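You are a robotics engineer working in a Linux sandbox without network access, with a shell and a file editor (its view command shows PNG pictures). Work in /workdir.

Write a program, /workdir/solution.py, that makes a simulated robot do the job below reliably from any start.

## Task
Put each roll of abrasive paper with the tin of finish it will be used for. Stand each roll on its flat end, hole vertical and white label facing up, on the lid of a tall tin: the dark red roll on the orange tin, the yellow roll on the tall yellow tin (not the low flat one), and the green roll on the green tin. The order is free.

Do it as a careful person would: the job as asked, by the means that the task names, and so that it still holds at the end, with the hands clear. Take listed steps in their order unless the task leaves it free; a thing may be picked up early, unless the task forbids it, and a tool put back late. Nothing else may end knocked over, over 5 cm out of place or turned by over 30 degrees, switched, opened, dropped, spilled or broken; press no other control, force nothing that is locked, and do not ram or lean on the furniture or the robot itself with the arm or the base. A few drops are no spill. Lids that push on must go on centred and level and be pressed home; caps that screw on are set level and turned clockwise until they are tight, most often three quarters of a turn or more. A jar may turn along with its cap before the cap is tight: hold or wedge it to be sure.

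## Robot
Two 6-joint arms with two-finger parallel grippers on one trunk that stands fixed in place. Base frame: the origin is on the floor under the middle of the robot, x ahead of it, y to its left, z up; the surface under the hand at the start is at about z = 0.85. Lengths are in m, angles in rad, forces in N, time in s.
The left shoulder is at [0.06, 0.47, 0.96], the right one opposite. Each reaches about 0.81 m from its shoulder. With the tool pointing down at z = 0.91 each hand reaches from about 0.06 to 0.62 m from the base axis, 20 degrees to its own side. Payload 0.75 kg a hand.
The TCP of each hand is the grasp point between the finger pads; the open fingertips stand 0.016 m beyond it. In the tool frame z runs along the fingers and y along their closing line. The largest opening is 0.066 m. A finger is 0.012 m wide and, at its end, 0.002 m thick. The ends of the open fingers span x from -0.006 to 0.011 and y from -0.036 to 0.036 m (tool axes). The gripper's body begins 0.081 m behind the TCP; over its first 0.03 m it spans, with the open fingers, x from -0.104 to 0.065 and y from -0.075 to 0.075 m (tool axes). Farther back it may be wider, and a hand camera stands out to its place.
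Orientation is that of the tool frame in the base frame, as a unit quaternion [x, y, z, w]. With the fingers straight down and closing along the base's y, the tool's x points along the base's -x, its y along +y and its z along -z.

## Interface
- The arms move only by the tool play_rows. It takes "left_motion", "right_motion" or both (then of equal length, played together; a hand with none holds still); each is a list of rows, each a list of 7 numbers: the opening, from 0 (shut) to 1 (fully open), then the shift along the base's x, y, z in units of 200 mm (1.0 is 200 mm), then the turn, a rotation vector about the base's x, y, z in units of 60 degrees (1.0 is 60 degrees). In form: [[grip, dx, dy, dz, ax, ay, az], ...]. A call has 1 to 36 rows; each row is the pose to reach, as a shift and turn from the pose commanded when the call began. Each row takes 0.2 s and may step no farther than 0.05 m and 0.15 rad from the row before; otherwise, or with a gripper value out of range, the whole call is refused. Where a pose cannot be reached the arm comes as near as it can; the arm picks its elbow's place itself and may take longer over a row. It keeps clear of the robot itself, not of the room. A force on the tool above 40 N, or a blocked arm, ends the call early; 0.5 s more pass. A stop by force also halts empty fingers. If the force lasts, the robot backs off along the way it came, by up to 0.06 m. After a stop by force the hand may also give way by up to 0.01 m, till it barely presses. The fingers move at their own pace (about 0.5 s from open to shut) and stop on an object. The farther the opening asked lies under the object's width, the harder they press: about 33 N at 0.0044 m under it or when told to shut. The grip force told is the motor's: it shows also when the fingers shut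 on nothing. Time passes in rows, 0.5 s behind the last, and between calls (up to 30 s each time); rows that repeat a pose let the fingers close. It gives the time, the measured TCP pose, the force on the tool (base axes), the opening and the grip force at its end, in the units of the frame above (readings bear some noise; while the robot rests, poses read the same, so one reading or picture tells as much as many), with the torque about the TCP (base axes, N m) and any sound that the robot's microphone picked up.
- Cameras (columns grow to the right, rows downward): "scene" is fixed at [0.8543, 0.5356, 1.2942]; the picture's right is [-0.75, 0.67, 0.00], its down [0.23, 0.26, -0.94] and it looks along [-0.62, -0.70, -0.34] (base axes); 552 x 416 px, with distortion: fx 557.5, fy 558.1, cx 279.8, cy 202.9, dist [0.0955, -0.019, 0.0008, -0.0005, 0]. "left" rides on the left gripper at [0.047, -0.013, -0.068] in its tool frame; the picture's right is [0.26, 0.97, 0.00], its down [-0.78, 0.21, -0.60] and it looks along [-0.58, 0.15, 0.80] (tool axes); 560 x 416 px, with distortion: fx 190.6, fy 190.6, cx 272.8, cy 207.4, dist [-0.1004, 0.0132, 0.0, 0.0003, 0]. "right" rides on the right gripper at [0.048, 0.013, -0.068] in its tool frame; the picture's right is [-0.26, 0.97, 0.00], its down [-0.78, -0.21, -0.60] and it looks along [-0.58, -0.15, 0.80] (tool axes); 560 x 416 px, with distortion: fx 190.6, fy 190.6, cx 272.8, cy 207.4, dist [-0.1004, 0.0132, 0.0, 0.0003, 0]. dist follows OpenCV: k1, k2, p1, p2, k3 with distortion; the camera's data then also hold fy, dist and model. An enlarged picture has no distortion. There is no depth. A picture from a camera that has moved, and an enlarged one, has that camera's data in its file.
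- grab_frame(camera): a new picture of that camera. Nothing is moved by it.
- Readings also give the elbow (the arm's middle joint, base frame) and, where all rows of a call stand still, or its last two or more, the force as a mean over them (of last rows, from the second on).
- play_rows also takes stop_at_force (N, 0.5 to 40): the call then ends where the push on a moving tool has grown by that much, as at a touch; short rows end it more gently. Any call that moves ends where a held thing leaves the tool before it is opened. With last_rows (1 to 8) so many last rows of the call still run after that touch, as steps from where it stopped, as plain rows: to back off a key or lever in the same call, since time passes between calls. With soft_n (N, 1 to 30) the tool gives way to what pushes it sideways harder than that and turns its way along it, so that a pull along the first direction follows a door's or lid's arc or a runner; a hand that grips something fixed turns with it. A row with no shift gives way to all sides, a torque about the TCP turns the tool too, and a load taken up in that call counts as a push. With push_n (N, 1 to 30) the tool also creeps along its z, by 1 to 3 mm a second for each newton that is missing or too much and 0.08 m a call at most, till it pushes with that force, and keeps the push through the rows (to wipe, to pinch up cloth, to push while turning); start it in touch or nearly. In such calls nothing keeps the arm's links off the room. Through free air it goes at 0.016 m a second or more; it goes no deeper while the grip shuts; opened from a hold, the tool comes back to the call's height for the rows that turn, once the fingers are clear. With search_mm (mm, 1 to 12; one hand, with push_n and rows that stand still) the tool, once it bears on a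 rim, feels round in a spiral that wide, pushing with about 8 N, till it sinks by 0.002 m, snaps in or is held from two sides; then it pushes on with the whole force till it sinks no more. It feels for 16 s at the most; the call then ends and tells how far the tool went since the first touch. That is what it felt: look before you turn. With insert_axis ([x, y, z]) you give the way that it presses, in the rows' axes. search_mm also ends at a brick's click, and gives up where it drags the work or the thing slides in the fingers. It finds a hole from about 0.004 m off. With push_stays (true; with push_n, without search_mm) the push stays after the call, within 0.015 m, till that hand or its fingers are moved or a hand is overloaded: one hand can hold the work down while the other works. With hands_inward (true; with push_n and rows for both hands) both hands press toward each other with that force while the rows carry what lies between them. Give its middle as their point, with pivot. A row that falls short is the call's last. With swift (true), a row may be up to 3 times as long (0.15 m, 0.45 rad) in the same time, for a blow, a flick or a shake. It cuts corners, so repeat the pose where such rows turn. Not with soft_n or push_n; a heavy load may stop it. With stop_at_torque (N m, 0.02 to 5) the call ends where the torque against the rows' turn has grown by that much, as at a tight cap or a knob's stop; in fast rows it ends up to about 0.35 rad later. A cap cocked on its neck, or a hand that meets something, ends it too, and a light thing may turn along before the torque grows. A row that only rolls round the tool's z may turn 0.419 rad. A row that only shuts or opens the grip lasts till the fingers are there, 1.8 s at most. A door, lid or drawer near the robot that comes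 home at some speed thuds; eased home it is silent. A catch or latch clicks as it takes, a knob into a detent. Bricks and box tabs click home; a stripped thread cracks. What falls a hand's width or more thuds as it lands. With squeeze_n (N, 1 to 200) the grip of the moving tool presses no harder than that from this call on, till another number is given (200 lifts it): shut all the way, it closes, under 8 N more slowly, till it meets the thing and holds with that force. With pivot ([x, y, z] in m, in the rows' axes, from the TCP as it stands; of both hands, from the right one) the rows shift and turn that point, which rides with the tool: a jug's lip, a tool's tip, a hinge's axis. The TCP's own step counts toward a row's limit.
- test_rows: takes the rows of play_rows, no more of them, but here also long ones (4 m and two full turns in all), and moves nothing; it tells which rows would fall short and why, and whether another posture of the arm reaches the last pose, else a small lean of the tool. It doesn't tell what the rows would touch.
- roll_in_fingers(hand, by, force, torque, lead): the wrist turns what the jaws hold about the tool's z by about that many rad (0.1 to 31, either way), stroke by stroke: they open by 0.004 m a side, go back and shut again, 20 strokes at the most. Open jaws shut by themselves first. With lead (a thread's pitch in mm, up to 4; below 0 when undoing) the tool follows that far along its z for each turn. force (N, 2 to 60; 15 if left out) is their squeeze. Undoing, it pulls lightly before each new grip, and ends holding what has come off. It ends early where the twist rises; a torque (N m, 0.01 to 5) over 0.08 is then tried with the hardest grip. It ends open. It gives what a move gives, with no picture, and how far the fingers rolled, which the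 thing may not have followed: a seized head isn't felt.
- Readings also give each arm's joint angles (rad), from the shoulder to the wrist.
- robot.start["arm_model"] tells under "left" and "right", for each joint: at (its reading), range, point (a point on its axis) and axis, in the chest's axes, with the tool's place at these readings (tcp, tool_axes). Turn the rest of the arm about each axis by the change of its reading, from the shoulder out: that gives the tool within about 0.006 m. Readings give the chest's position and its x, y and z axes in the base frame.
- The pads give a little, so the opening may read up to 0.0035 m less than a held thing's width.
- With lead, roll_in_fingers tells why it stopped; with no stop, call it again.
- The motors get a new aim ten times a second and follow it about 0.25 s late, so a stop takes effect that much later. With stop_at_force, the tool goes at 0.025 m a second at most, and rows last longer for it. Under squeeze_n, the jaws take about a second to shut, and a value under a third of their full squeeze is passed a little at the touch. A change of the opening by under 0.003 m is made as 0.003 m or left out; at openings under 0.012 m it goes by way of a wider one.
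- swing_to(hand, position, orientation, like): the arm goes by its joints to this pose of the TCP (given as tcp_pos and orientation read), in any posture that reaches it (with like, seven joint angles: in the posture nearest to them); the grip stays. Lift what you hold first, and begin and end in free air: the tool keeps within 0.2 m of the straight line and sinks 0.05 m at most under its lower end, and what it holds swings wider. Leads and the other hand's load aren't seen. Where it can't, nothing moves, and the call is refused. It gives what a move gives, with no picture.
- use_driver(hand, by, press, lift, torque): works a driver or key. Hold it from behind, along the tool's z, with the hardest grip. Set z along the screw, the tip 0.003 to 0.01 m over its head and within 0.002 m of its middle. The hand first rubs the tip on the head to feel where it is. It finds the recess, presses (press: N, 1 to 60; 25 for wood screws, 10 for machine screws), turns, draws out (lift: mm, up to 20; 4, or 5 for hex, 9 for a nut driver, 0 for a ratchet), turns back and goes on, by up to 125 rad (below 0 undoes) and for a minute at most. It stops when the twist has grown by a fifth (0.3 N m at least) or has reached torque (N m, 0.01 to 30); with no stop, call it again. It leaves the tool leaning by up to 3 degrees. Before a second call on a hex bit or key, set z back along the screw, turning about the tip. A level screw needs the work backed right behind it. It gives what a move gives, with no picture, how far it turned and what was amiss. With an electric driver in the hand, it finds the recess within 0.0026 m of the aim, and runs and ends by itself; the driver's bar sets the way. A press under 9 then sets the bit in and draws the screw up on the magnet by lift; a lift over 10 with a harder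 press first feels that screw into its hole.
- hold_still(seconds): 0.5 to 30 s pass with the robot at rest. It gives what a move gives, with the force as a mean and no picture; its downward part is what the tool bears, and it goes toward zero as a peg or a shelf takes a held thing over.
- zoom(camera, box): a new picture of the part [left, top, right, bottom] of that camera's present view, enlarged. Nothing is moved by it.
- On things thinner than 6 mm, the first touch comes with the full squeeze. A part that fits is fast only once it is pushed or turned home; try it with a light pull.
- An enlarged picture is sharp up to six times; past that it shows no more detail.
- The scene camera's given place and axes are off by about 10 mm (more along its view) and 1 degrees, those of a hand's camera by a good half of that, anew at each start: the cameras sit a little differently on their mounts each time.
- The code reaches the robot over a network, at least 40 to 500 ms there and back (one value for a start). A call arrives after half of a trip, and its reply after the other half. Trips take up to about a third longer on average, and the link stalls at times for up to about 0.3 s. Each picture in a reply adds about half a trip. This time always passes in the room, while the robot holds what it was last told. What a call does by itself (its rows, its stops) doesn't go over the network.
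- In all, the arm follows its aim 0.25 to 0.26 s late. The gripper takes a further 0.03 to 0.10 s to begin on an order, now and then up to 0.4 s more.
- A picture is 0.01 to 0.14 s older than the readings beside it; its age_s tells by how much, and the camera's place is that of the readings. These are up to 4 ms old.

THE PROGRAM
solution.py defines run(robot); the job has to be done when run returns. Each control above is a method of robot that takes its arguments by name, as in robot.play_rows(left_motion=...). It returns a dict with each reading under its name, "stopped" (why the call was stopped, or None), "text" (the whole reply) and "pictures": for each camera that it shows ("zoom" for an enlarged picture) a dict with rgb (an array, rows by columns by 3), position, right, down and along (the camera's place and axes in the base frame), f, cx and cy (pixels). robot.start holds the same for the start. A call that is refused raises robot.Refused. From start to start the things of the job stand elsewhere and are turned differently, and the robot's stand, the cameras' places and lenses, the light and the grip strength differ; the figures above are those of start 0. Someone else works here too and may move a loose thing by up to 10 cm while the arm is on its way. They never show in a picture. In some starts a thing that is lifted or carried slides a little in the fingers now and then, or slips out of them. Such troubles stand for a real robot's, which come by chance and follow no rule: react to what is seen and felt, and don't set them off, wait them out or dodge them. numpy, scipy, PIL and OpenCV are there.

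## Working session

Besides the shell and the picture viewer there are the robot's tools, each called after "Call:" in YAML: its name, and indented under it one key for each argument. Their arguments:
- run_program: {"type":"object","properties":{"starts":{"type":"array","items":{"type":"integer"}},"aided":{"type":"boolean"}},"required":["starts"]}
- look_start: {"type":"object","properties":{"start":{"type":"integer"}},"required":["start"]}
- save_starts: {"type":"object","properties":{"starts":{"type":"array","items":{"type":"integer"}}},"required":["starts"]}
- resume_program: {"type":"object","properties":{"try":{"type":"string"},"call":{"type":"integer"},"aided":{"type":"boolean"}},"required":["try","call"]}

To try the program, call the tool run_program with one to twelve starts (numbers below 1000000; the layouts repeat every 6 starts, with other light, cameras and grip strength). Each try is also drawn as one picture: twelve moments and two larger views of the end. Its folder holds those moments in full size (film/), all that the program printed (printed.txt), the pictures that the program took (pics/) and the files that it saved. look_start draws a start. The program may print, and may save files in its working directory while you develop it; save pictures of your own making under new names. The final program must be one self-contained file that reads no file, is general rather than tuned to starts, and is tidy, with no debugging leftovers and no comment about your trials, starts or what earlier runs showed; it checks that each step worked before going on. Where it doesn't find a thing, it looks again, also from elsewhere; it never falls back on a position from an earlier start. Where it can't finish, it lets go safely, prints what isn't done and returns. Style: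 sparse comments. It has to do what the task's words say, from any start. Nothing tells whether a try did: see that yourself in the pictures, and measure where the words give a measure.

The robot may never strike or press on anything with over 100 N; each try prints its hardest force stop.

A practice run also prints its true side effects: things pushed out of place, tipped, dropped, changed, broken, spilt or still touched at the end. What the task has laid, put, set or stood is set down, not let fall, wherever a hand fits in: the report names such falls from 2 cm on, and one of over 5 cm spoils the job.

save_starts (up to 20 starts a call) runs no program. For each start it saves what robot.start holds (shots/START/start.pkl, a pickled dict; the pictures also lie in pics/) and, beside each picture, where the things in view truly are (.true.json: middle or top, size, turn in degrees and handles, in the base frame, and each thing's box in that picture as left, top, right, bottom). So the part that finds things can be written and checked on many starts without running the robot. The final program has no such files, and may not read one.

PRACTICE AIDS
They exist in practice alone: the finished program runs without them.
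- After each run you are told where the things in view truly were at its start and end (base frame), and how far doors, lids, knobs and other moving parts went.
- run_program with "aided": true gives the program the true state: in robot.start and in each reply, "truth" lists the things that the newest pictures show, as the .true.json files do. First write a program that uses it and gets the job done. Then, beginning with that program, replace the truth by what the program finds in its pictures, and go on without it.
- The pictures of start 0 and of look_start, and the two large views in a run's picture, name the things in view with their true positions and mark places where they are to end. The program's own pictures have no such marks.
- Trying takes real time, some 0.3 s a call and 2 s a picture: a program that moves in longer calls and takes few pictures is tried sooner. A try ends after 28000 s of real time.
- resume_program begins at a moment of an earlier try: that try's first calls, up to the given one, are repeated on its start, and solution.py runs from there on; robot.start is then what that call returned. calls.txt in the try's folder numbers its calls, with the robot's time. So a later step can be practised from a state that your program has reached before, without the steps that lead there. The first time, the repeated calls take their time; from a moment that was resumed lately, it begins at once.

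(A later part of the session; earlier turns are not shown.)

```bash
cd /workdir; sed -n 300,700p dev/job.py; cat dev/rec.py; cat dev/summ.py; cat dev/ev.sh
```

```text
                scene = View(self.robot.grab_frame(camera="scene")["pictures"]["scene"])
                self.hints.update({thing.key: thing for thing in (self.find(scene, key) for key in missing) if thing})
            hint = next((self.hints.pop(key) for key in missing if turn_number >= 2 and turn_number % 2 == 0 and key in self.hints), None)
            try:
                if hint:
                    view = self.go_look(self.hands, hint.centre, 0.9, 0.26, avoid=eyes)
                else:
                    view = self.go_look(*sweeps.pop(0))
            except Trouble:
                continue
            eyes.append(view.eye)
            self.observe(view, [key for key in keys if key[0] == "roll"])

    def inspect(self, key, also=()):
        """Looks at a roll from up to four places until its labelled end is known; returns what the last one shows, and that place."""
        eyes, seen = [], {}
        for attempt in range(4):
            roll = self.things[key]
            end = roll.facing(UP).axis * (-1 if attempt % 2 and abs(roll.axis[2]) < 0.3 else 1)
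            view = self.go_look(self.hands, roll.centre, 0.7, 0.25, facing=end, avoid=eyes)
            eyes.append(view.eye)
            seen = self.observe(view, [key])
            if all(k in seen for k in (key, *also)) and seen[key].labelled:
                break
            if key not in seen and attempt:
                del self.things[key]
                raise Trouble(f"the {key[1]} roll isn't where it was")
        return seen, view.eye


class Job(Bench):
    def __init__(self, robot):
        super().__init__(robot)
        self.done, self.reasons, self.regrips, self.failed_grips = set(), {}, Counter(), Counter()

    def rate(self, hand, T, others, clear, **options):
        """Stand-off postures and costs of tool poses, infinite where they or their companions are out of reach or blocked."""
        q, slack = hand.kin.inverse(np.stack([T, *others]))
        cost = np.full(len(T), np.inf)
        ok = (slack.min(0) > 0.05) & (np.abs(q - q[0]).max((0, 2)) < 1.2)
        gap = self.clearance(hand, q[:, ok], guided=True, **options).min(0)
        cost[ok] = np.where(gap > 0.005, 40 * np.maximum(clear - gap, 0) + 4 * np.maximum(0.45 - slack.min(0)[ok], 0), np.inf)
        for posture in hand.shunned:
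            cost += np.maximum(1 - np.abs(q[1] - posture).max(-1) / 0.6, 0)
        return q[1], cost

    def grasps(self, hand, load, roll, **options):
        T = poses_holding(load, roll.centre, roll.axis)
        q, cost = self.rate(hand, T, [backed(T, STAND_OFF), shifted(T, 0.06 * UP)], 0.045, skip=[roll.key], **options)
        ok = np.isfinite(cost)
        eyes = (backed(T[ok], STAND_OFF) @ hand.camera)[:, None, :3, 3]
        a, b = perpendiculars(roll.axis, np.array([0.6, 0.8, 0]))
        rim = roll.centre + 0.04 * np.array([a, b, -a, -b]) + 0.02 * unit(eyes - roll.centre)
        cost[ok] += 12 * np.maximum(hidden(eyes, rim, self.solids([roll.key])).mean(-1) - 0.2, 0)
        return T, q, cost

    def placings(self, hand, load, goal, up=UP):
        """Ways to set a held roll down; far from the shoulder it has to come down on its near edge first."""
        tilts = np.arange(14) * 0.055
        axes = turn(-tilts[:, None] * perpendiculars(up, goal - hand.kin.shoulder)[1]) @ up
        T = np.concatenate([poses_holding(load, tilted_centre(goal, up, axis), axis) for axis in axes])
        below = [key for key in TINS if key in self.things and np.linalg.norm(flat(self.things[key].centre - goal)) < 0.05]
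        q, cost = self.rate(hand, T, [backed(T, 0.06), shifted(T, 0.015 * UP)], 0.04, skip=[load.key, *below])
        return T, q, cost + np.repeat(4 * tilts + 8 * np.maximum(tilts - 0.45, 0), 72)

    def plan(self, roll, goal):
        """Best hand, hold, grasp pose and stand-off posture for bringing a roll to its goal."""
        options, reach = [], {}
        for hand in self.hands:
            reach[hand] = np.inf
            for load, extra in wall_grips(roll.colour):
                T, q, pick = self.grasps(hand, load, roll)
                _, q_place, place = self.placings(hand, load, goal)
                reach[hand] = min(reach[hand], place.min())
                onward = (place + 0.12 * np.abs(q[:, None] - q_place).max(-1)).min(-1)
                options.append((hand, load, T, q, pick + extra + onward))
                options.append((hand, load, T, q, pick + extra + 6, self.other(hand)))
            for load, extra in other_grips(roll.colour):
                T, q, pick = self.grasps(hand, load, roll)
                options.append((hand, load, T, q, pick + extra + 8, self.other(hand)))
                options.append((hand, load, T, q, pick + extra + 14, hand))
        costs = [cost + sum(reach[h] for h in finisher) + 0.05 * np.abs(q - hand.resting).max(-1) + 3 * self.failed_grips[grip_kind(load)]
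                 for hand, load, _, q, cost, *finisher in options]
        best = int(np.argmin([cost.min() for cost in costs]))
        if not np.isfinite(costs[best].min()):
            return None
        hand, load, T, q, _, *finisher = options[best]
        i = costs[best].argmin()
        note("plan", roll.colour, hand.name, "cost", costs[best][i].round(2), "load", load.centre.round(3), load.axis.round(2), q[i].round(2), [h.name for h in finisher], round(hand.camera_score, 2))
        return hand, load, T[i], q[i]

    def grasp(self, hand, load, T, roll):
        """Steers the fingers from the stand-off onto the roll by the hand's own camera, and shuts them."""
        for within, distance in ((0.04, 0.035), (0.008, 0.012), (0.006, 0.0)):
            view = hand.look()
            seen = track(view, roll, within, 0.2)
            label = label_side(view, seen, self.solids([roll.key]))
            note("  pick look", round(seen.score, 2), seen.centre.round(4), seen.axis.round(3), "label", None if label is None else np.sign(label @ roll.axis))
            if (seen.score < (0.5 if within > 0.01 else 0.3) or np.linalg.norm(seen.centre - roll.centre) > 1.2 * within
                    or angle_between(seen.axis, roll.axis) > 0.3 or (label is not None and label @ roll.axis < 0)):
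                self.things.pop(roll.key, None)
                raise Trouble("the roll isn't as it was seen")
            if seen.score > 0.5:
                roll = seen
            T = nearest_holding(load, roll.centre, roll.axis, T)
            hand.engaged = True
            hand.glide(backed(T, distance), tolerance=0.004 if distance > 0.02 else 0.002)
            note("  at", (1000 * (hand.pose[:3, 3] - T[:3, 3]) @ T[:3, :3]).round(1))
        hand.set_opening(0.0)
        self.things.pop(roll.key, None)
        note("  width", hand.width)
        if not 0.018 < hand.width < 0.041:
            raise Trouble("the fingers missed the roll")
        hand.load = load

    def measure_load(self, hand):
        """Finds how the roll now sits in the fingers."""
        if hand.width < 0.012:
            raise Trouble("the roll has slipped out")
        view = hand.look()
        expected = hand.load.moved(view.tool)
        roll = track(view, expected, 0.008, 0.2)
        if roll.score < 0.7:
            roll = max(roll, track(view, expected, 0.02, 0.5), key=lambda t: t.score)
        note("  in hand", round(roll.score, 2), "width", hand.width, "moved", (1000 * (roll.centre - expected.centre) @ view.tool[:3, :3]).round(1), np.degrees(angle_between(roll.facing(expected.axis).axis, expected.axis)).round(1))
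        if roll.score > 0.4:
            hand.load = roll.moved(np.linalg.inv(view.tool))

    def pick(self, hand, load, T, q):
        self.rest(self.other(hand))
        hand.grip = entry_width(load) / OPENING
        self.failed_grips[grip_kind(load)] += 1
        self.travel(hand, q)
        self.grasp(hand, load, T, self.things[load.key])
        self.failed_grips.clear()
        hand.lift(0.06)
        self.measure_load(hand)

    def hand_over(self, giver):
        """Passes the roll to the other hand, which takes it by the labelled end."""
        taker, options = self.other(giver), []
        self.rest(taker)
        for centre in np.array([[x, y * giver.side, 1.1] for x in (0.32, 0.42) for y in (0.0, -0.08)]):
            for axis in unit(np.array([[x, taker.side, z] for x in (-0.5, 0, 0.5) for z in (0, 0.5, 1.0)])):
                T = poses_holding(giver.load, centre, axis, 24)
                q, cost = self.rate(giver, T, [T, backed(T, 0.07)], 0.06, partner=[taker.q])
                cost += 0.2 * np.abs(q - giver.q).max(-1)
                for i in np.argsort(cost)[:2]:
                    for load, extra in wall_grips(giver.load.colour)[2:6] if np.isfinite(cost[i]) else []:
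                        T_take, q_take, take = self.grasps(taker, load, giver.load.moved(T[i]), partner=[q[i]], margin=0)
                        take += 0.1 * np.abs(q_take - taker.q).max(-1)
                        options.append((cost[i] + take.min() + extra, q[i], load, T_take[take.argmin()], q_take[take.argmin()]))
        cost, q, load, T_take, q_take = min(options, key=lambda option: option[0], default=[np.inf] * 5)
        if not np.isfinite(cost):
            raise Trouble("no way to pass the roll from hand to hand")
        note("hand over", round(cost, 2), q.round(2), q_take.round(2), T_take[:3, 3].round(3))
        self.travel(giver, q)
        self.measure_load(giver)
        taker.grip = ENTRY_WIDTH / OPENING
        self.travel(taker, q_take)
        self.grasp(taker, load, T_take, giver.load.moved(giver.pose))
        giver.release(entry_width(giver.load))
        taker.engaged = False
        self.rest(giver)
        self.measure_load(taker)
        return taker

    def bare_spot(self, hand):
        """A free place on the bench where this hand can set its roll down and the other can take it."""
        view = self.go_look([self.other(hand)], np.array([0.36, 0.0, TABLE_Z]), 1.1, 0.3)
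        self.observe(view)
        patches = apply(np.linalg.inv(view.level), SPOTS[:, None] + np.concatenate(
            [spin(2, np.arange(16) * np.pi / 8)[:, :, 0] * r for r in (0.015, 0.035, 0.055)]))
        colours, free = view.sample(view.chroma, patches), view.sample(view.free, patches) > 0.99
        bare = free & (likeness(colours, np.median(colours[free], 0), 1.5) > 0.3)
        room = self.room(SPOTS)
        cost = 10 * (1 - bare.mean(-1)) + 60 * np.maximum(0.05 - room, 0) + 4 * np.maximum(SPOTS[:, 1] * hand.side, 0)
        for i in np.argsort(cost)[:40]:
            roll = Thing(*hand.load.key, SPOTS[i] + ROLL_H / 2 * UP, UP)
            if (room[i] > 0.012 and self.placings(hand, hand.load, roll.centre)[2].min() < 2.5
                    and min(self.grasps(self.other(hand), load, roll)[2].min() for load, _ in wall_grips(roll.colour)) < 2.5):
                return roll.centre
        raise Trouble("no free place on the bench")

    def best_placing(self, hand, goal, up=UP, planned=None):
        T, q, cost = self.placings(hand, hand.load, goal, up)
        if planned is None:
            cost += 0.12 * np.abs(q - hand.q).max(-1)
        else:
            cost += 3 * np.linalg.norm(rotvec(T[:, :3, :3] @ planned[:3, :3].T), axis=-1) ** 2
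        if not np.isfinite(cost.min()):
            raise Trouble("the place for the roll is out of reach")
        return T[cost.argmin()], q[cost.argmin()]

    def set_down(self, hand, tin_key=None, spot=None):
        """Lowers the held roll onto a tin's lid or a spot on the bench, guided by the other hand's camera."""
        eye, eyes, approach = self.other(hand), [], None
        place = on_lid(self.things[tin_key]) if tin_key else spot
        self.rest(eye)
        T, q = self.best_placing(hand, place)
        self.travel(hand, q)
        for _ in range(14):
            self.measure_load(hand)
            if approach is None:
                view = self.go_look([eye], place - 0.01 * UP, 0.6, 0.26, partner=[hand.kin.inverse(T)[0]], avoid=eyes)
                approach, eyes = Approach(hand), eyes + [view.eye]
            else:
                view = eye.look()
            tin = self.observe(view).get(tin_key)
            place = on_lid(tin) if tin else place
            if (tin_key and not tin) or not approach.update(view, place, tin.score if tin else 1.0):
                if len(eyes) == 3:
                    self.things.pop(tin_key, None)
                    raise Trouble("the roll and its place could not be seen together")
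                approach = None
                continue
            if np.linalg.norm(flat(approach.goal - hand.load.moved(T).centre)) > 0.06 or approach.height < -0.04:
                raise Trouble("the place for the roll isn't where it was seen")
            note("  raw height", round(1000 * approach.height, 1), approach.aim)
            landed, held, up = approach.landed(), hand.load.moved(hand.pose), approach.up
            if approach.height > 0.022:
                T = self.best_placing(hand, approach.goal, up, T)[0]
            else:
                T = shifted(hand.pose, tilted_centre(approach.goal, up, held.axis) - held.centre)
            miss = np.linalg.norm(np.cross(T[:3, 3] - hand.pose[:3, 3], up))
            note("  place", "height", round(1000 * approach.height, 1), "miss", round(1000 * miss, 1), "landed", landed, "tilt", np.degrees(angle_between(hand.load.moved(T).axis, up)).round(1), hand.q.round(2))
            if landed and miss < 0.009:
                self.things[held.key] = Thing(*held.key, on_lid(self.things[tin_key]) if tin_key else spot, UP)
                return hand.release(0.052)
            hand.engaged, approach.aim = True, None
            if approach.height < 0.022 and miss < 0.007:
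                approach.fix_distance()
                approach.aim = min(approach.height, 0) - 0.009
                hand.glide(shifted(T, approach.aim * up), pace=0.006, corrections=0)
            else:
                hand.glide(shifted(T, 0.012 * up))
        raise Trouble("the roll could not be brought onto its place")

    def deliver(self, hand):
        """Brings a held roll onto its tin, by way of the other hand or the bench where it has to."""
        colour = hand.load.colour
        if grip_kind(hand.load) != "label":
            hand = self.hand_over(hand)
        goal = on_lid(self.things["tin", colour])
        fresh = min(self.placings(h, load, goal)[2].min() for load, _ in wall_grips(colour) for h in self.hands)
        cost = self.placings(hand, hand.load, goal)[2].min()
        note("deliver", round(cost, 2), round(fresh, 2))
        if cost > max(fresh + 1.0, 3.2) + 2 * self.regrips[colour]:
            self.regrips[colour] += 1
            self.put_aside(hand)
            self.rest(hand)
        else:
            self.set_down(hand, ("tin", colour))
            self.rest(hand)
            self.check(colour)

    def check(self, colour):
        """Looks whether the roll stands on the middle of its lid, label up."""
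        roll_key, tin_key = ("roll", colour), ("tin", colour)
        self.done.discard(colour)
        self.things[roll_key].labelled = False
        for _ in range(2):
            seen, eye = self.inspect(roll_key, [tin_key])
            if roll_key in seen and tin_key in seen:
                roll = seen[roll_key]
                self.remember(roll)
                # A tin's distance is the least certain part of its fit, so it may slide along the line of sight.
                ray, miss = unit(seen[tin_key].centre - eye), roll.centre - on_lid(seen[tin_key])
                slide = miss[2] / ray[2]
                note("result", colour, (1000 * (miss - slide * ray)).round(1), round(1000 * slide), roll.axis.round(2), roll.labelled)
                if np.linalg.norm(miss - slide * ray) < 0.02 and abs(slide) < 0.035 and roll.axis[2] > 0.98:
                    self.done.add(colour)
                    return
        raise Trouble("it does not stand as it should")

    def bring(self, colour):
        roll_key, tin_key = ("roll", colour), ("tin", colour)
        holder = next((hand for hand in self.hands if hand.load), None)
        self.survey([tin_key] if holder else [roll_key, tin_key])
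        if tin_key not in self.things or not (holder or roll_key in self.things):
            raise Trouble(NOT_FOUND)
        if holder is None:
            if not self.things[roll_key].labelled or self.things[roll_key].doubt > -0.05:
                self.inspect(roll_key)
            roll, goal = self.things[roll_key], on_lid(self.things[tin_key])
            plan = self.plan(roll, goal)
            if plan is None and np.linalg.norm(roll.centre - goal) < 0.04:
                return self.check(colour)
            if plan is None:
                del self.things[roll_key], self.things[tin_key]
                self.forget_props(roll.centre, 0.1)
                raise Trouble(TOO_FAR)
            holder = plan[0]
            self.pick(*plan)
        self.deliver(holder)

    def recover(self):
        """Gets the hands clear after a mishap; a roll that is still held stays in the hand."""
        for hand in self.hands:
            hand.shunned.append(hand.q)
            if hand.load or hand.engaged:
                hand.read(self.robot.hold_still(seconds=0.5))
                if hand.load is None or hand.width < 0.012 or (hand.engaged and self.other(hand).load):
                    hand.release(ENTRY_WIDTH)
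                elif hand.engaged:
                    hand.lift(0.04)

    def attempt(self, action, *arguments):
        try:
            action(*arguments)
        except (Trouble, self.robot.Refused) as trouble:
            note("TROUBLE", action.__name__, arguments, trouble)
            return str(trouble)
        return None

    def put_aside(self, hand):
        self.set_down(hand, spot=self.bare_spot(hand))

    def let_go(self, hand):
        """Last resort: lowers the roll unwatched onto the freest spot that this hand reaches."""
        axis = {"label": UP, "plain": -UP, "across": np.array([0.0, 1.0, 0.0])}[grip_kind(hand.load)]
        self.attempt(self.rest, self.other(hand))
        for spot in SPOTS[np.argsort(-self.room(SPOTS))]:
            T = poses_holding(hand.load, spot + rest_height(axis) * UP, axis)
            q, cost = self.rate(hand, T, [backed(T, 0.06)], 0.04)
            if np.isfinite(cost.min()):
                self.travel(hand, q[cost.argmin()])
                self.attempt(hand.glide, T[cost.argmin()])
                return hand.release(entry_width(hand.load))

    def work_on(self, colour):
        """Tries to bring one roll onto its tin; a roll that can't get there is put back on the bench."""
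        self.failed_grips.clear()
        for _ in range(6):
            self.reasons[colour] = self.attempt(self.bring, colour)
            if self.reasons[colour]:
                self.attempt(self.recover)
            if colour in self.done or (self.reasons[colour] in GIVE_WAY and not any(hand.load for hand in self.hands)):
                break
        for hand in self.hands:
            for action in (self.put_aside, self.let_go, self.let_go):
                if hand.load and self.attempt(action, hand):
                    self.attempt(self.recover)

    def run(self):
        self.attempt(self.survey, list(CHROMA))
        for _ in range(3):
            for colour in COLOURS:
                if colour not in self.done and not any(hand.load for hand in self.hands):
                    self.work_on(colour)
            for colour in sorted(self.done):
                self.reasons[colour] = self.attempt(self.check, colour)
            if len(self.done) == len(COLOURS):
                break
        for hand in self.hands + self.hands[:1]:
            self.attempt(self.rest, hand)
        for colour in COLOURS:
            if colour not in self.done:
                print(f"Not done: the {colour} roll on its tin ({self.reasons.get(colour) or 'too many tries'}).")


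def run(robot):
    Job(robot).run()


import pickle as _pickle, time as _time


class _Rec:
    def __init__(self, robot):
        self._r, self.log, self.start, self.Refused = robot, [("start", {}, robot.start)], robot.start, robot.Refused

    def __getattr__(self, name):
        def call(**k):
            r = getattr(self._r, name)(**k)
            self.log.append((name, k, r))
            return r
        return call


_run = run
_out = None


def note(*a):
    print(f"[{len(_REC.log) - 1}]", *a, file=_out, flush=True)


def run(robot):
    np.set_printoptions(suppress=True)
    global _out, _REC
    _REC = rec = _Rec(robot)
    _out = open("out.txt", "w")
    t = _time.process_time()
    try:
        _run(rec)
    except Exception:
        import traceback
        traceback.print_exc(file=_out)
        print("CRASH", traceback.format_exc()[-200:])
    finally:
        _out.close()
        print("cpu", round(_time.process_time() - t))
        for n, k, r in rec.log:
            for p in r.get("pictures", {}).values():
                p["png"] = cv2.imencode(".png", p["rgb"])[1]
        _pickle.dump([(n, k, {**r, "pictures": {c: {a: b for a, b in p.items() if a != "rgb"} for c, p in r.get("pictures", {}).items()}}) for n, k, r in rec.log], open("log.pkl", "wb"))
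import sys,glob,re
for d in sorted(glob.glob('/workdir/runs/'+sys.argv[1])):
    L=open(d+'/out.txt').read().splitlines()
    print('==',d.split('/')[-1],L[-1].split()[0],'plans',sum('] plan' in l for l in L),'place looks',sum('  place ' in l for l in L))
    for l in L:
        show='TROUBLE' in l or 'hand over' in l or 'Error' in l or 'NOTE' in l
        m=re.search(r'in hand ([\d.]+) .*moved \[(.*)\] ([\d.]+)',l)
        if m: show=float(m[1])<.55 or float(m[3])>8 or max(abs(float(x)) for x in m[2].split())>5.5
        m=re.search(r'(pick look|held) ([\d.]+)',l)
        if m: show=float(m[2])<.55 or 'label -1' in l
        m=re.search(r'tilt ([\d.]+)',l)
        if m and float(m[1])>27 and 'height -' in l: show=True
        m=re.search(r'result \w+ \[(.*?)\] .* (\w+)$',l)
        if m: show=max(abs(float(x)) for x in m[1].split())>10 or m[2]!='True'
        if show: print('  ',re.sub(r'\s+',' ',l)[:200])
for d in /workdir/runs/$1; do echo == ${d##*/}; grep -E "plan|TROUBLE|NOTE|hand over|deliver|Error" $d/out.txt | sed -E 's/  */ /g; s/ load \[[^]]*\]//; s/\] \[[^]]*\] \[([^]]*)\] ([0-9.]+)$/] \1/; s/\(<<run.*>,\)//' | cut -c1-110 | awk '{k=$0; sub(/^\[[0-9]+\] /,"",k); if (c[k]++<2) print}'; done
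```

Call:
run_program:
  starts: [24,25,26,27,28,29,30,31,32,33,34,35]
  aided: false

```text
start 24: the program ran to its end; ended at 163 s after 101 calls; force stops 0; side effects: none; picture: runs/017_start24/film.png
truly, at the start (base frame, m): abrasive roll middle [0.35, -0.245, 0.901], turned -90.0 degrees; varnish tin middle [0.502, -0.19, 0.909], turned -56.0 degrees; abrasive roll middle [0.344, 0.134, 0.899], turned -89.0 degrees; shellac tin middle [0.542, 0.175, 0.909], turned 67.0 degrees; abrasive roll middle [0.35, -0.095, 0.901], turned -90.0 degrees; hard wax oil tin middle [0.538, -0.011, 0.909], turned -168.0 degrees; battery pack middle [0.35, -0.17, 0.885], turned -90.0 degrees; tape measure middle [0.4, 0.13, 0.883], turned -90.0 degrees; middle bench drawer middle [0.429, -0.075, 0.695], slid to 0.0 (shut 0.0, open 0.36); oak rail middle [0.52, -0.4, 0.865], turned -97.0 degrees
truly, at the end (base frame, m): abrasive roll middle [0.503, -0.19, 0.986], turned 4.0 degrees; varnish tin middle [0.502, -0.19, 0.909], turned -56.0 degrees; abrasive roll middle [0.544, 0.178, 0.986], turned 22.0 degrees; shellac tin middle [0.542, 0.175, 0.909], turned 67.0 degrees; abrasive roll middle [0.54, -0.017, 0.986], turned -169.0 degrees; hard wax oil tin middle [0.538, -0.011, 0.909], turned -168.0 degrees; ash board middle [0.38, 0.45, 0.86], turned 0.0 degrees; battery pack middle [0.35, -0.17, 0.885], turned -90.0 degrees; oak rail middle [0.52, -0.4, 0.865], turned -97.0 degrees; right dowel middle [0.57, 0.36, 0.898], slid to 0.0 (shut 0.0, open 0.014); walnut board middle [0.33, -0.57, 0.861], turned -90.0 degrees; tape measure middle [0.4, 0.13, 0.883], turned -90.0 degrees; left dowel middle [0.57, 0.5, 0.898], slid to 0.0 (shut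 0.0, open 0.014); dowelled rail middle [0.57, 0.43, 0.87], turned -90.0 degrees; glue brush middle [0.62, -0.38, 0.857], turned -90.0 degrees; wood shaving middle [0.49, -0.6, 0.852], turned -128.0 degrees
truly, parts that move: middle bench drawer slides from 0 (shut) to 360 (open) mm: 0 at the start, 0 to 0 on the way, 0 at the end; right dowel slides from 0 (shut) to 14 (open) mm: 0 at the start, 0 to 0 on the way, 0 at the end; left dowel slides from 0 (shut) to 14 (open) mm: 0 at the start, 0 to 0 on the way, 0 at the end
cpu 14

start 25: the program ran to its end; ended at 241 s after 139 calls; force stops 0; side effects: none; picture: runs/017_start25/film.png
truly, at the start (base frame, m): abrasive roll middle [0.4, -0.145, 0.901], turned -90.0 degrees; varnish tin middle [0.557, -0.126, 0.909], turned -86.0 degrees; abrasive roll middle [0.394, 0.234, 0.899], turned -89.0 degrees; shellac tin middle [0.553, 0.286, 0.909], turned -172.0 degrees; abrasive roll middle [0.4, 0.005, 0.901], turned -90.0 degrees; hard wax oil tin middle [0.579, 0.075, 0.909], turned 32.0 degrees; battery pack middle [0.4, -0.07, 0.885], turned -90.0 degrees; tape measure middle [0.45, 0.23, 0.883], turned -90.0 degrees; oak rail middle [0.57, -0.3, 0.865], turned -97.0 degrees; middle bench drawer middle [0.479, 0.025, 0.695], slid to 0.0 (shut 0.0, open 0.36)
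truly, at the end (base frame, m): abrasive roll middle [0.555, -0.124, 0.986], turned -13.0 degrees; varnish tin middle [0.557, -0.126, 0.909], turned -85.0 degrees; abrasive roll middle [0.552, 0.285, 0.986], turned 26.0 degrees; shellac tin middle [0.553, 0.286, 0.909], turned -172.0 degrees; abrasive roll middle [0.579, 0.072, 0.986], turned -158.0 degrees; hard wax oil tin middle [0.579, 0.075, 0.909], turned 32.0 degrees; walnut board middle [0.38, -0.47, 0.861], turned -90.0 degrees; tape measure middle [0.45, 0.23, 0.883], turned -90.0 degrees; ash board middle [0.43, 0.55, 0.86], turned 0.0 degrees; oak rail middle [0.57, -0.3, 0.865], turned -97.0 degrees; right dowel middle [0.62, 0.46, 0.898], slid to 0.0 (shut 0.0, open 0.014); battery pack middle [0.4, -0.07, 0.885], turned -90.0 degrees; dowelled rail middle [0.62, 0.53, 0.87], turned -90.0 degrees; ash offcut middle [0.315, 0.69, 0.862], turned -60.0 degrees
truly, parts that move: middle bench drawer slides from 0 (shut) to 360 (open) mm: 0 at the start, 0 to 0 on the way, 0 at the end; right dowel slides from 0 (shut) to 14 (open) mm: 0 at the start, 0 to 0 on the way, 0 at the end; left dowel slides from 0 (shut) to 14 (open) mm: 0 at the start, 0 to 0 on the way, 0 at the end
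cpu 17

start 26: the program ran to its end; ended at 181 s after 101 calls; force stops 0; side effects: none; picture: runs/017_start26/film.png
truly, at the start (base frame, m): abrasive roll middle [0.35, -0.245, 0.901], turned -90.0 degrees; varnish tin middle [0.583, -0.201, 0.909], turned 4.0 degrees; abrasive roll middle [0.344, 0.134, 0.899], turned -89.0 degrees; shellac tin middle [0.533, 0.162, 0.909], turned -70.0 degrees; abrasive roll middle [0.35, -0.095, 0.901], turned -90.0 degrees; hard wax oil tin middle [0.502, -0.012, 0.909], turned -171.0 degrees; battery pack middle [0.35, -0.17, 0.885], turned -90.0 degrees; tape measure middle [0.4, 0.13, 0.883], turned -90.0 degrees; middle bench drawer middle [0.429, -0.075, 0.695], slid to 0.0 (shut 0.0, open 0.36); oak rail middle [0.52, -0.4, 0.865], turned -97.0 degrees; ash board middle [0.38, 0.45, 0.86], turned 0.0 degrees
truly, at the end (base frame, m): abrasive roll middle [0.585, -0.201, 0.986], turned 0.0 degrees; varnish tin middle [0.583, -0.201, 0.909], turned 4.0 degrees; abrasive roll middle [0.533, 0.161, 0.986], turned 30.0 degrees; shellac tin middle [0.533, 0.162, 0.909], turned -70.0 degrees; abrasive roll middle [0.504, -0.014, 0.986], turned -166.0 degrees; hard wax oil tin middle [0.502, -0.012, 0.909], turned -171.0 degrees; ash board middle [0.38, 0.45, 0.86], turned 0.0 degrees; battery pack middle [0.35, -0.17, 0.885], turned -90.0 degrees; oak rail middle [0.52, -0.4, 0.865], turned -97.0 degrees; right dowel middle [0.57, 0.36, 0.898], slid to 0.0 (shut 0.0, open 0.014); walnut board middle [0.33, -0.57, 0.861], turned -90.0 degrees; tape measure middle [0.4, 0.13, 0.883], turned -90.0 degrees; left dowel middle [0.57, 0.5, 0.898], slid to 0.0 (shut 0.0, open 0.014); dowelled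 rail middle [0.57, 0.43, 0.87], turned -90.0 degrees; glue brush middle [0.62, -0.38, 0.857], turned -90.0 degrees; wood shaving middle [0.49, -0.6, 0.852], turned -128.0 degrees
truly, parts that move: middle bench drawer slides from 0 (shut) to 360 (open) mm: 0 at the start, 0 to 0 on the way, 0 at the end; right dowel slides from 0 (shut) to 14 (open) mm: 0 at the start, 0 to 0 on the way, 0 at the end; left dowel slides from 0 (shut) to 14 (open) mm: 0 at the start, 0 to 0 on the way, 0 at the end
cpu 13

start 27: the program ran to its end; ended at 169 s after 101 calls; force stops 0; side effects: none; picture: runs/017_start27/film.png
truly, at the start (base frame, m): abrasive roll middle [0.4, -0.195, 0.901], turned -90.0 degrees; varnish tin middle [0.599, -0.148, 0.909], turned -126.0 degrees; abrasive roll middle [0.394, 0.184, 0.899], turned -89.0 degrees; shellac tin middle [0.546, 0.261, 0.909], turned -102.0 degrees; abrasive roll middle [0.4, -0.045, 0.901], turned -90.0 degrees; hard wax oil tin middle [0.628, 0.025, 0.909], turned -179.0 degrees; battery pack middle [0.4, -0.12, 0.885], turned -90.0 degrees; tape measure middle [0.45, 0.18, 0.883], turned -90.0 degrees
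truly, at the end (base frame, m): abrasive roll middle [0.596, -0.15, 0.986], turned -20.0 degrees; varnish tin middle [0.599, -0.148, 0.909], turned -126.0 degrees; abrasive roll middle [0.545, 0.258, 0.986], turned 20.0 degrees; shellac tin middle [0.546, 0.261, 0.909], turned -102.0 degrees; abrasive roll middle [0.631, 0.026, 0.986], turned -177.0 degrees; hard wax oil tin middle [0.628, 0.025, 0.909], turned -179.0 degrees; ash board middle [0.43, 0.5, 0.86], turned 0.0 degrees; walnut board middle [0.38, -0.52, 0.861], turned -90.0 degrees; tape measure middle [0.45, 0.18, 0.883], turned -90.0 degrees; battery pack middle [0.4, -0.12, 0.885], turned -90.0 degrees; oak rail middle [0.57, -0.35, 0.865], turned -97.0 degrees; dowelled rail middle [0.62, 0.48, 0.87], turned -90.0 degrees
truly, parts that move: right dowel slides from 0 (shut) to 14 (open) mm: 0 at the start, 0 to 0 on the way, 0 at the end; left dowel slides from 0 (shut) to 14 (open) mm: 0 at the start, 0 to 0 on the way, 0 at the end
cpu 12

start 28: the program ran to its end; ended at 159 s after 103 calls; force stops 0; side effects: none; picture: runs/017_start28/film.png
truly, at the start (base frame, m): abrasive roll middle [0.35, -0.245, 0.901], turned -90.0 degrees; varnish tin middle [0.496, -0.206, 0.909], turned 120.0 degrees; abrasive roll middle [0.344, 0.134, 0.899], turned -89.0 degrees; shellac tin middle [0.523, 0.168, 0.909], turned -144.0 degrees; abrasive roll middle [0.35, -0.095, 0.901], turned -90.0 degrees; hard wax oil tin middle [0.49, -0.031, 0.909], turned -60.0 degrees; battery pack middle [0.35, -0.17, 0.885], turned -90.0 degrees; tape measure middle [0.4, 0.13, 0.883], turned -90.0 degrees; oak rail middle [0.52, -0.4, 0.865], turned -97.0 degrees; middle bench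 drawer middle [0.429, -0.075, 0.695], slid to 0.0 (shut 0.0, open 0.36); ash board middle [0.38, 0.45, 0.86], turned 0.0 degrees; glue brush middle [0.62, -0.38, 0.857], turned -90.0 degrees; right dowel middle [0.57, 0.36, 0.898], slid to 0.0 (shut 0.0, open 0.014); walnut board middle [0.33, -0.57, 0.861], turned -90.0 degrees
truly, at the end (base frame, m): abrasive roll middle [0.494, -0.202, 0.986], turned 5.0 degrees; varnish tin middle [0.496, -0.206, 0.909], turned 120.0 degrees; abrasive roll middle [0.521, 0.169, 0.986], turned 28.0 degrees; shellac tin middle [0.523, 0.168, 0.909], turned -144.0 degrees; abrasive roll middle [0.49, -0.032, 0.986], turned -169.0 degrees; hard wax oil tin middle [0.49, -0.031, 0.909], turned -60.0 degrees; ash board middle [0.38, 0.45, 0.86], turned 0.0 degrees; battery pack middle [0.35, -0.17, 0.885], turned -90.0 degrees; oak rail middle [0.52, -0.4, 0.865], turned -97.0 degrees; right dowel middle [0.57, 0.36, 0.898], slid to 0.0 (shut 0.0, open 0.014); walnut board middle [0.33, -0.57, 0.861], turned -90.0 degrees; tape measure middle [0.4, 0.13, 0.883], turned -90.0 degrees; left dowel middle [0.57, 0.5, 0.898], slid to 0.0 (shut 0.0, open 0.014); dowelled rail middle [0.57, 0.43, 0.87], turned -90.0 degrees; ash offcut middle [0.265, 0.59, 0.862], turned -60.0 degrees; walnut offcut middle [0.33, 0.62, 0.862], turned -90.0 degrees
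truly, parts that move: middle bench drawer slides from 0 (shut) to 360 (open) mm: 0 at the start, 0 to 0 on the way, 0 at the end; right dowel slides from 0 (shut) to 14 (open) mm: 0 at the start, 0 to 0 on the way, 0 at the end; left dowel slides from 0 (shut) to 14 (open) mm: 0 at the start, 0 to 0 on the way, 0 at the end
cpu 13

start 29: the program ran to its end; ended at 153 s after 101 calls; force stops 0; side effects: none; picture: runs/017_start29/film.png
truly, at the start (base frame, m): abrasive roll middle [0.4, -0.245, 0.901], turned -90.0 degrees; varnish tin middle [0.551, -0.212, 0.909], turned -99.0 degrees; abrasive roll middle [0.394, 0.134, 0.899], turned -89.0 degrees; shellac tin middle [0.563, 0.204, 0.909], turned 152.0 degrees; abrasive roll middle [0.4, -0.095, 0.901], turned -90.0 degrees; hard wax oil tin middle [0.538, -0.031, 0.909], turned -120.0 degrees; battery pack middle [0.4, -0.17, 0.885], turned -90.0 degrees; tape measure middle [0.45, 0.13, 0.883], turned -90.0 degrees; oak rail middle [0.57, -0.4, 0.865], turned -97.0 degrees; middle bench drawer middle [0.479, -0.075, 0.695], slid to 0.0 (shut 0.0, open 0.36)
truly, at the end (base frame, m): abrasive roll middle [0.553, -0.209, 0.986], turned 9.0 degrees; varnish tin middle [0.551, -0.212, 0.909], turned -99.0 degrees; abrasive roll middle [0.562, 0.204, 0.986], turned 15.0 degrees; shellac tin middle [0.563, 0.204, 0.909], turned 152.0 degrees; abrasive roll middle [0.536, -0.031, 0.986], turned -167.0 degrees; hard wax oil tin middle [0.538, -0.031, 0.909], turned -120.0 degrees; ash board middle [0.43, 0.45, 0.86], turned 0.0 degrees; battery pack middle [0.4, -0.17, 0.885], turned -90.0 degrees; walnut board middle [0.38, -0.57, 0.861], turned -90.0 degrees; oak rail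 middle [0.57, -0.4, 0.865], turned -97.0 degrees; tape measure middle [0.45, 0.13, 0.883], turned -90.0 degrees; right dowel middle [0.62, 0.36, 0.898], slid to 0.0 (shut 0.0, open 0.014); left dowel middle [0.62, 0.5, 0.898], slid to 0.0 (shut 0.0, open 0.014); dowelled rail middle [0.62, 0.43, 0.87], turned -90.0 degrees
truly, parts that move: middle bench drawer slides from 0 (shut) to 360 (open) mm: 0 at the start, 0 to 0 on the way, 0 at the end; right dowel slides from 0 (shut) to 14 (open) mm: 0 at the start, 0 to 0 on the way, 0 at the end; left dowel slides from 0 (shut) to 14 (open) mm: 0 at the start, 0 to 0 on the way, 0 at the end
cpu 15

start 30: the program ran to its end; ended at 177 s after 100 calls; force stops 0; side effects: none; picture: runs/017_start30/film.png
truly, at the start (base frame, m): abrasive roll middle [0.35, -0.245, 0.901], turned -90.0 degrees; varnish tin middle [0.502, -0.19, 0.909], turned -56.0 degrees; abrasive roll middle [0.344, 0.134, 0.899], turned -89.0 degrees; shellac tin middle [0.542, 0.175, 0.909], turned 67.0 degrees; abrasive roll middle [0.35, -0.095, 0.901], turned -90.0 degrees; hard wax oil tin middle [0.538, -0.011, 0.909], turned -168.0 degrees; battery pack middle [0.35, -0.17, 0.885], turned -90.0 degrees; tape measure middle [0.4, 0.13, 0.883], turned -90.0 degrees; middle bench drawer middle [0.429, -0.075, 0.695], slid to 0.0 (shut 0.0, open 0.36); ash board middle [0.38, 0.45, 0.86], turned 0.0 degrees; oak rail middle [0.52, -0.4, 0.865], turned -97.0 degrees; right dowel middle [0.57, 0.36, 0.898], slid to 0.0 (shut 0.0, open 0.014)
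truly, at the end (base frame, m): abrasive roll middle [0.501, -0.188, 0.986], turned 0.0 degrees; varnish tin middle [0.502, -0.19, 0.909], turned -56.0 degrees; abrasive roll middle [0.541, 0.174, 0.986], turned 28.0 degrees; shellac tin middle [0.542, 0.175, 0.909], turned 67.0 degrees; abrasive roll middle [0.539, -0.012, 0.986], turned -172.0 degrees; hard wax oil tin middle [0.538, -0.011, 0.909], turned -168.0 degrees; ash board middle [0.38, 0.45, 0.86], turned 0.0 degrees; battery pack middle [0.35, -0.17, 0.885], turned -90.0 degrees; oak rail middle [0.52, -0.4, 0.865], turned -97.0 degrees; right dowel middle [0.57, 0.36, 0.898], slid to 0.0 (shut 0.0, open 0.014); walnut board middle [0.33, -0.57, 0.861], turned -90.0 degrees; tape measure middle [0.4, 0.13, 0.883], turned -90.0 degrees; left dowel middle [0.57, 0.5, 0.898], slid to 0.0 (shut 0.0, open 0.014); dowelled rail middle [0.57, 0.43, 0.87], turned -90.0 degrees; glue brush middle [0.62, -0.38, 0.857], turned -90.0 degrees
truly, parts that move: middle bench drawer slides from 0 (shut) to 360 (open) mm: 0 at the start, 0 to 0 on the way, 0 at the end; right dowel slides from 0 (shut) to 14 (open) mm: 0 at the start, 0 to 0 on the way, 0 at the end; left dowel slides from 0 (shut) to 14 (open) mm: 0 at the start, 0 to 0 on the way, 0 at the end
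cpu 14

start 31: the program ran to its end; ended at 177 s after 97 calls; force stops 0; side effects: none; picture: runs/017_start31/film.png
truly, at the start (base frame, m): abrasive roll middle [0.4, -0.145, 0.901], turned -90.0 degrees; varnish tin middle [0.557, -0.126, 0.909], turned -86.0 degrees; abrasive roll middle [0.394, 0.234, 0.899], turned -89.0 degrees; shellac tin middle [0.553, 0.286, 0.909], turned -172.0 degrees; abrasive roll middle [0.4, 0.005, 0.901], turned -90.0 degrees; hard wax oil tin middle [0.579, 0.075, 0.909], turned 32.0 degrees; battery pack middle [0.4, -0.07, 0.885], turned -90.0 degrees; tape measure middle [0.45, 0.23, 0.883], turned -90.0 degrees; oak rail middle [0.57, -0.3, 0.865], turned -97.0 degrees
truly, at the end (base frame, m): abrasive roll middle [0.556, -0.125, 0.986], turned -14.0 degrees; varnish tin middle [0.557, -0.126, 0.909], turned -86.0 degrees; abrasive roll middle [0.552, 0.287, 0.986], turned 18.0 degrees; shellac tin middle [0.553, 0.286, 0.909], turned -172.0 degrees; abrasive roll middle [0.579, 0.072, 0.986], turned -165.0 degrees; hard wax oil tin middle [0.579, 0.075, 0.909], turned 32.0 degrees; walnut board middle [0.38, -0.47, 0.861], turned -90.0 degrees; tape measure middle [0.45, 0.23, 0.883], turned -90.0 degrees; ash board middle [0.43, 0.55, 0.86], turned 0.0 degrees; oak rail middle [0.57, -0.3, 0.865], turned -97.0 degrees; right dowel middle [0.62, 0.46, 0.898], slid to 0.0 (shut 0.0, open 0.014); battery pack middle [0.4, -0.07, 0.885], turned -90.0 degrees; dowelled rail middle [0.62, 0.53, 0.87], turned -90.0 degrees
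truly, parts that move: middle bench drawer slides from 0 (shut) to 360 (open) mm: 0 at the start, 0 to 0 on the way, 0 at the end; right dowel slides from 0 (shut) to 14 (open) mm: 0 at the start, 0 to 0 on the way, 0 at the end; left dowel slides from 0 (shut) to 14 (open) mm: 0 at the start, 0 to 0 on the way, 0 at the end
cpu 12

start 32: the program ran to its end; ended at 164 s after 103 calls; force stops 0; side effects: none; picture: runs/017_start32/film.png
truly, at the start (base frame, m): abrasive roll middle [0.35, -0.245, 0.901], turned -90.0 degrees; varnish tin middle [0.583, -0.201, 0.909], turned 4.0 degrees; abrasive roll middle [0.344, 0.134, 0.899], turned -89.0 degrees; shellac tin middle [0.533, 0.162, 0.909], turned -70.0 degrees; abrasive roll middle [0.35, -0.095, 0.901], turned -90.0 degrees; hard wax oil tin middle [0.502, -0.012, 0.909], turned -171.0 degrees; battery pack middle [0.35, -0.17, 0.885], turned -90.0 degrees; tape measure middle [0.4, 0.13, 0.883], turned -90.0 degrees; middle bench drawer middle [0.429, -0.075, 0.695], slid to 0.0 (shut 0.0, open 0.36); oak rail middle [0.52, -0.4, 0.865], turned -97.0 degrees
truly, at the end (base frame, m): abrasive roll middle [0.583, -0.202, 0.986], turned -4.0 degrees; varnish tin middle [0.583, -0.201, 0.909], turned 4.0 degrees; abrasive roll middle [0.536, 0.165, 0.986], turned 24.0 degrees; shellac tin middle [0.533, 0.162, 0.909], turned -70.0 degrees; abrasive roll middle [0.502, -0.015, 0.986], turned 173.0 degrees; hard wax oil tin middle [0.502, -0.012, 0.909], turned -171.0 degrees; ash board middle [0.38, 0.45, 0.86], turned 0.0 degrees; battery pack middle [0.35, -0.17, 0.885], turned -90.0 degrees; oak rail middle [0.52, -0.4, 0.865], turned -97.0 degrees; right dowel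 middle [0.57, 0.36, 0.898], slid to 0.0 (shut 0.0, open 0.014); walnut board middle [0.33, -0.57, 0.861], turned -90.0 degrees; tape measure middle [0.4, 0.13, 0.883], turned -90.0 degrees; ash offcut middle [0.265, 0.59, 0.862], turned -60.0 degrees; left dowel middle [0.57, 0.5, 0.898], slid to 0.0 (shut 0.0, open 0.014); dowelled rail middle [0.57, 0.43, 0.87], turned -90.0 degrees; walnut offcut middle [0.33, 0.62, 0.862], turned -90.0 degrees
truly, parts that move: middle bench drawer slides from 0 (shut) to 360 (open) mm: 0 at the start, 0 to 0 on the way, 0 at the end; right dowel slides from 0 (shut) to 14 (open) mm: 0 at the start, 0 to 0 on the way, 0 at the end; left dowel slides from 0 (shut) to 14 (open) mm: 0 at the start, 0 to 0 on the way, 0 at the end
cpu 13

start 33: the program ran to its end; ended at 194 s after 97 calls; force stops 0; side effects: none; picture: runs/017_start33/film.png
truly, at the start (base frame, m): abrasive roll middle [0.4, -0.195, 0.901], turned -90.0 degrees; varnish tin middle [0.599, -0.148, 0.909], turned -126.0 degrees; abrasive roll middle [0.394, 0.184, 0.899], turned -89.0 degrees; shellac tin middle [0.546, 0.261, 0.909], turned -102.0 degrees; abrasive roll middle [0.4, -0.045, 0.901], turned -90.0 degrees; hard wax oil tin middle [0.628, 0.025, 0.909], turned -179.0 degrees; tape measure middle [0.45, 0.18, 0.883], turned -90.0 degrees; battery pack middle [0.4, -0.12, 0.885], turned -90.0 degrees; ash board middle [0.43, 0.5, 0.86], turned 0.0 degrees; right dowel middle [0.62, 0.41, 0.898], slid to 0.0 (shut 0.0, open 0.014); oak rail middle [0.57, -0.35, 0.865], turned -97.0 degrees
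truly, at the end (base frame, m): abrasive roll middle [0.599, -0.151, 0.986], turned -16.0 degrees; varnish tin middle [0.599, -0.148, 0.909], turned -126.0 degrees; abrasive roll middle [0.551, 0.258, 0.986], turned 31.0 degrees; shellac tin middle [0.546, 0.261, 0.909], turned -102.0 degrees; abrasive roll middle [0.628, 0.022, 0.986], turned -167.0 degrees; hard wax oil tin middle [0.628, 0.025, 0.909], turned -179.0 degrees; ash board middle [0.43, 0.5, 0.86], turned 0.0 degrees; walnut board middle [0.38, -0.52, 0.861], turned -90.0 degrees; tape measure middle [0.45, 0.18, 0.883], turned -90.0 degrees; battery pack middle [0.4, -0.12, 0.885], turned -90.0 degrees; oak rail middle [0.57, -0.35, 0.865], turned -97.0 degrees; right dowel middle [0.62, 0.41, 0.898], slid to 0.0 (shut 0.0, open 0.014); ash offcut middle [0.315, 0.64, 0.862], turned -60.0 degrees; dowelled rail middle [0.62, 0.48, 0.87], turned -90.0 degrees; walnut offcut middle [0.38, 0.67, 0.862], turned -90.0 degrees; left dowel middle [0.62, 0.55, 0.898], slid to 0.0 (shut 0.0, open 0.014)
truly, parts that move: right dowel slides from 0 (shut) to 14 (open) mm: 0 at the start, 0 to 0 on the way, 0 at the end; left dowel slides from 0 (shut) to 14 (open) mm: 0 at the start, 0 to 0 on the way, 0 at the end
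cpu 14

start 34: the program ran to its end; ended at 181 s after 100 calls; force stops 0; side effects: none; picture: runs/017_start34/film.png
truly, at the start (base frame, m): abrasive roll middle [0.35, -0.245, 0.901], turned -90.0 degrees; varnish tin middle [0.496, -0.206, 0.909], turned 120.0 degrees; abrasive roll middle [0.344, 0.134, 0.899], turned -89.0 degrees; shellac tin middle [0.523, 0.168, 0.909], turned -144.0 degrees; abrasive roll middle [0.35, -0.095, 0.901], turned -90.0 degrees; hard wax oil tin middle [0.49, -0.031, 0.909], turned -60.0 degrees; battery pack middle [0.35, -0.17, 0.885], turned -90.0 degrees; tape measure middle [0.4, 0.13, 0.883], turned -90.0 degrees; oak rail middle [0.52, -0.4, 0.865], turned -97.0 degrees; middle bench drawer middle [0.429, -0.075, 0.695], slid to 0.0 (shut 0.0, open 0.36); glue brush middle [0.62, -0.38, 0.857], turned -90.0 degrees
truly, at the end (base frame, m): abrasive roll middle [0.495, -0.202, 0.986], turned 16.0 degrees; varnish tin middle [0.496, -0.206, 0.909], turned 120.0 degrees; abrasive roll middle [0.522, 0.17, 0.986], turned 19.0 degrees; shellac tin middle [0.523, 0.168, 0.909], turned -144.0 degrees; abrasive roll middle [0.488, -0.027, 0.986], turned -108.0 degrees; hard wax oil tin middle [0.49, -0.031, 0.909], turned -60.0 degrees; ash board middle [0.38, 0.45, 0.86], turned 0.0 degrees; battery pack middle [0.35, -0.17, 0.885], turned -90.0 degrees; oak rail middle [0.52, -0.4, 0.865], turned -97.0 degrees; right dowel middle [0.57, 0.36, 0.898], slid to 0.0 (shut 0.0, open 0.014); walnut board middle [0.33, -0.57, 0.861], turned -90.0 degrees; tape measure middle [0.4, 0.13, 0.883], turned -90.0 degrees; left dowel middle [0.57, 0.5, 0.898], slid to 0.0 (shut 0.0, open 0.014);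 dowelled rail middle [0.57, 0.43, 0.87], turned -90.0 degrees; glue brush middle [0.62, -0.38, 0.857], turned -90.0 degrees; wood shaving middle [0.49, -0.6, 0.852], turned -128.0 degrees
truly, parts that move: middle bench drawer slides from 0 (shut) to 360 (open) mm: 0 at the start, 0 to 0 on the way, 0 at the end; left dowel slides from 0 (shut) to 14 (open) mm: 0 at the start, 0 to 0 on the way, 0 at the end; right dowel slides from 0 (shut) to 14 (open) mm: 0 at the start, 0 to 0 on the way, 0 at the end
cpu 12

start 35: the program ran to its end; ended at 159 s after 101 calls; force stops 0; side effects: none; picture: runs/017_start35/film.png
truly, at the start (base frame, m): abrasive roll middle [0.4, -0.245, 0.901], turned -90.0 degrees; varnish tin middle [0.551, -0.212, 0.909], turned -99.0 degrees; abrasive roll middle [0.394, 0.134, 0.899], turned -89.0 degrees; shellac tin middle [0.563, 0.204, 0.909], turned 152.0 degrees; abrasive roll middle [0.4, -0.095, 0.901], turned -90.0 degrees; hard wax oil tin middle [0.538, -0.031, 0.909], turned -120.0 degrees; battery pack middle [0.4, -0.17, 0.885], turned -90.0 degrees; tape measure middle [0.45, 0.13, 0.883], turned -90.0 degrees; oak rail middle [0.57, -0.4, 0.865], turned -97.0 degrees; middle bench drawer middle [0.479, -0.075, 0.695], slid to 0.0 (shut 0.0, open 0.36)
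truly, at the end (base frame, m): abrasive roll middle [0.55, -0.21, 0.986], turned -4.0 degrees; varnish tin middle [0.551, -0.212, 0.909], turned -99.0 degrees; abrasive roll middle [0.564, 0.207, 0.986], turned 19.0 degrees; shellac tin middle [0.563, 0.204, 0.909], turned 152.0 degrees; abrasive roll middle [0.534, -0.035, 0.986], turned -172.0 degrees; hard wax oil tin middle [0.538, -0.031, 0.909], turned -120.0 degrees; ash board middle [0.43, 0.45, 0.86], turned 0.0 degrees; battery pack middle [0.4, -0.171, 0.885], turned -90.0 degrees; walnut board middle [0.38, -0.57, 0.861], turned -90.0 degrees; ash offcut middle [0.315, 0.59, 0.862], turned -60.0 degrees; tape measure middle [0.45, 0.13, 0.883], turned -90.0 degrees; oak rail middle [0.57, -0.4, 0.865], turned -97.0 degrees; right dowel middle [0.62, 0.36, 0.898], slid to 0.0 (shut 0.0, open 0.014); walnut offcut middle [0.38, 0.62, 0.862], turned -90.0 degrees; left dowel middle [0.62, 0.5, 0.898], slid to 0.0 (shut 0.0, open 0.014); dowelled rail middle [0.62, 0.43, 0.87], turned -90.0 degrees
truly, parts that move: middle bench drawer slides from 0 (shut) to 360 (open) mm: 0 at the start, 0 to 0 on the way, 0 at the end; right dowel slides from 0 (shut) to 14 (open) mm: 0 at the start, 0 to 0 on the way, 0 at the end; left dowel slides from 0 (shut) to 14 (open) mm: 0 at the start, 0 to 0 on the way, 0 at the end
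cpu 14
```

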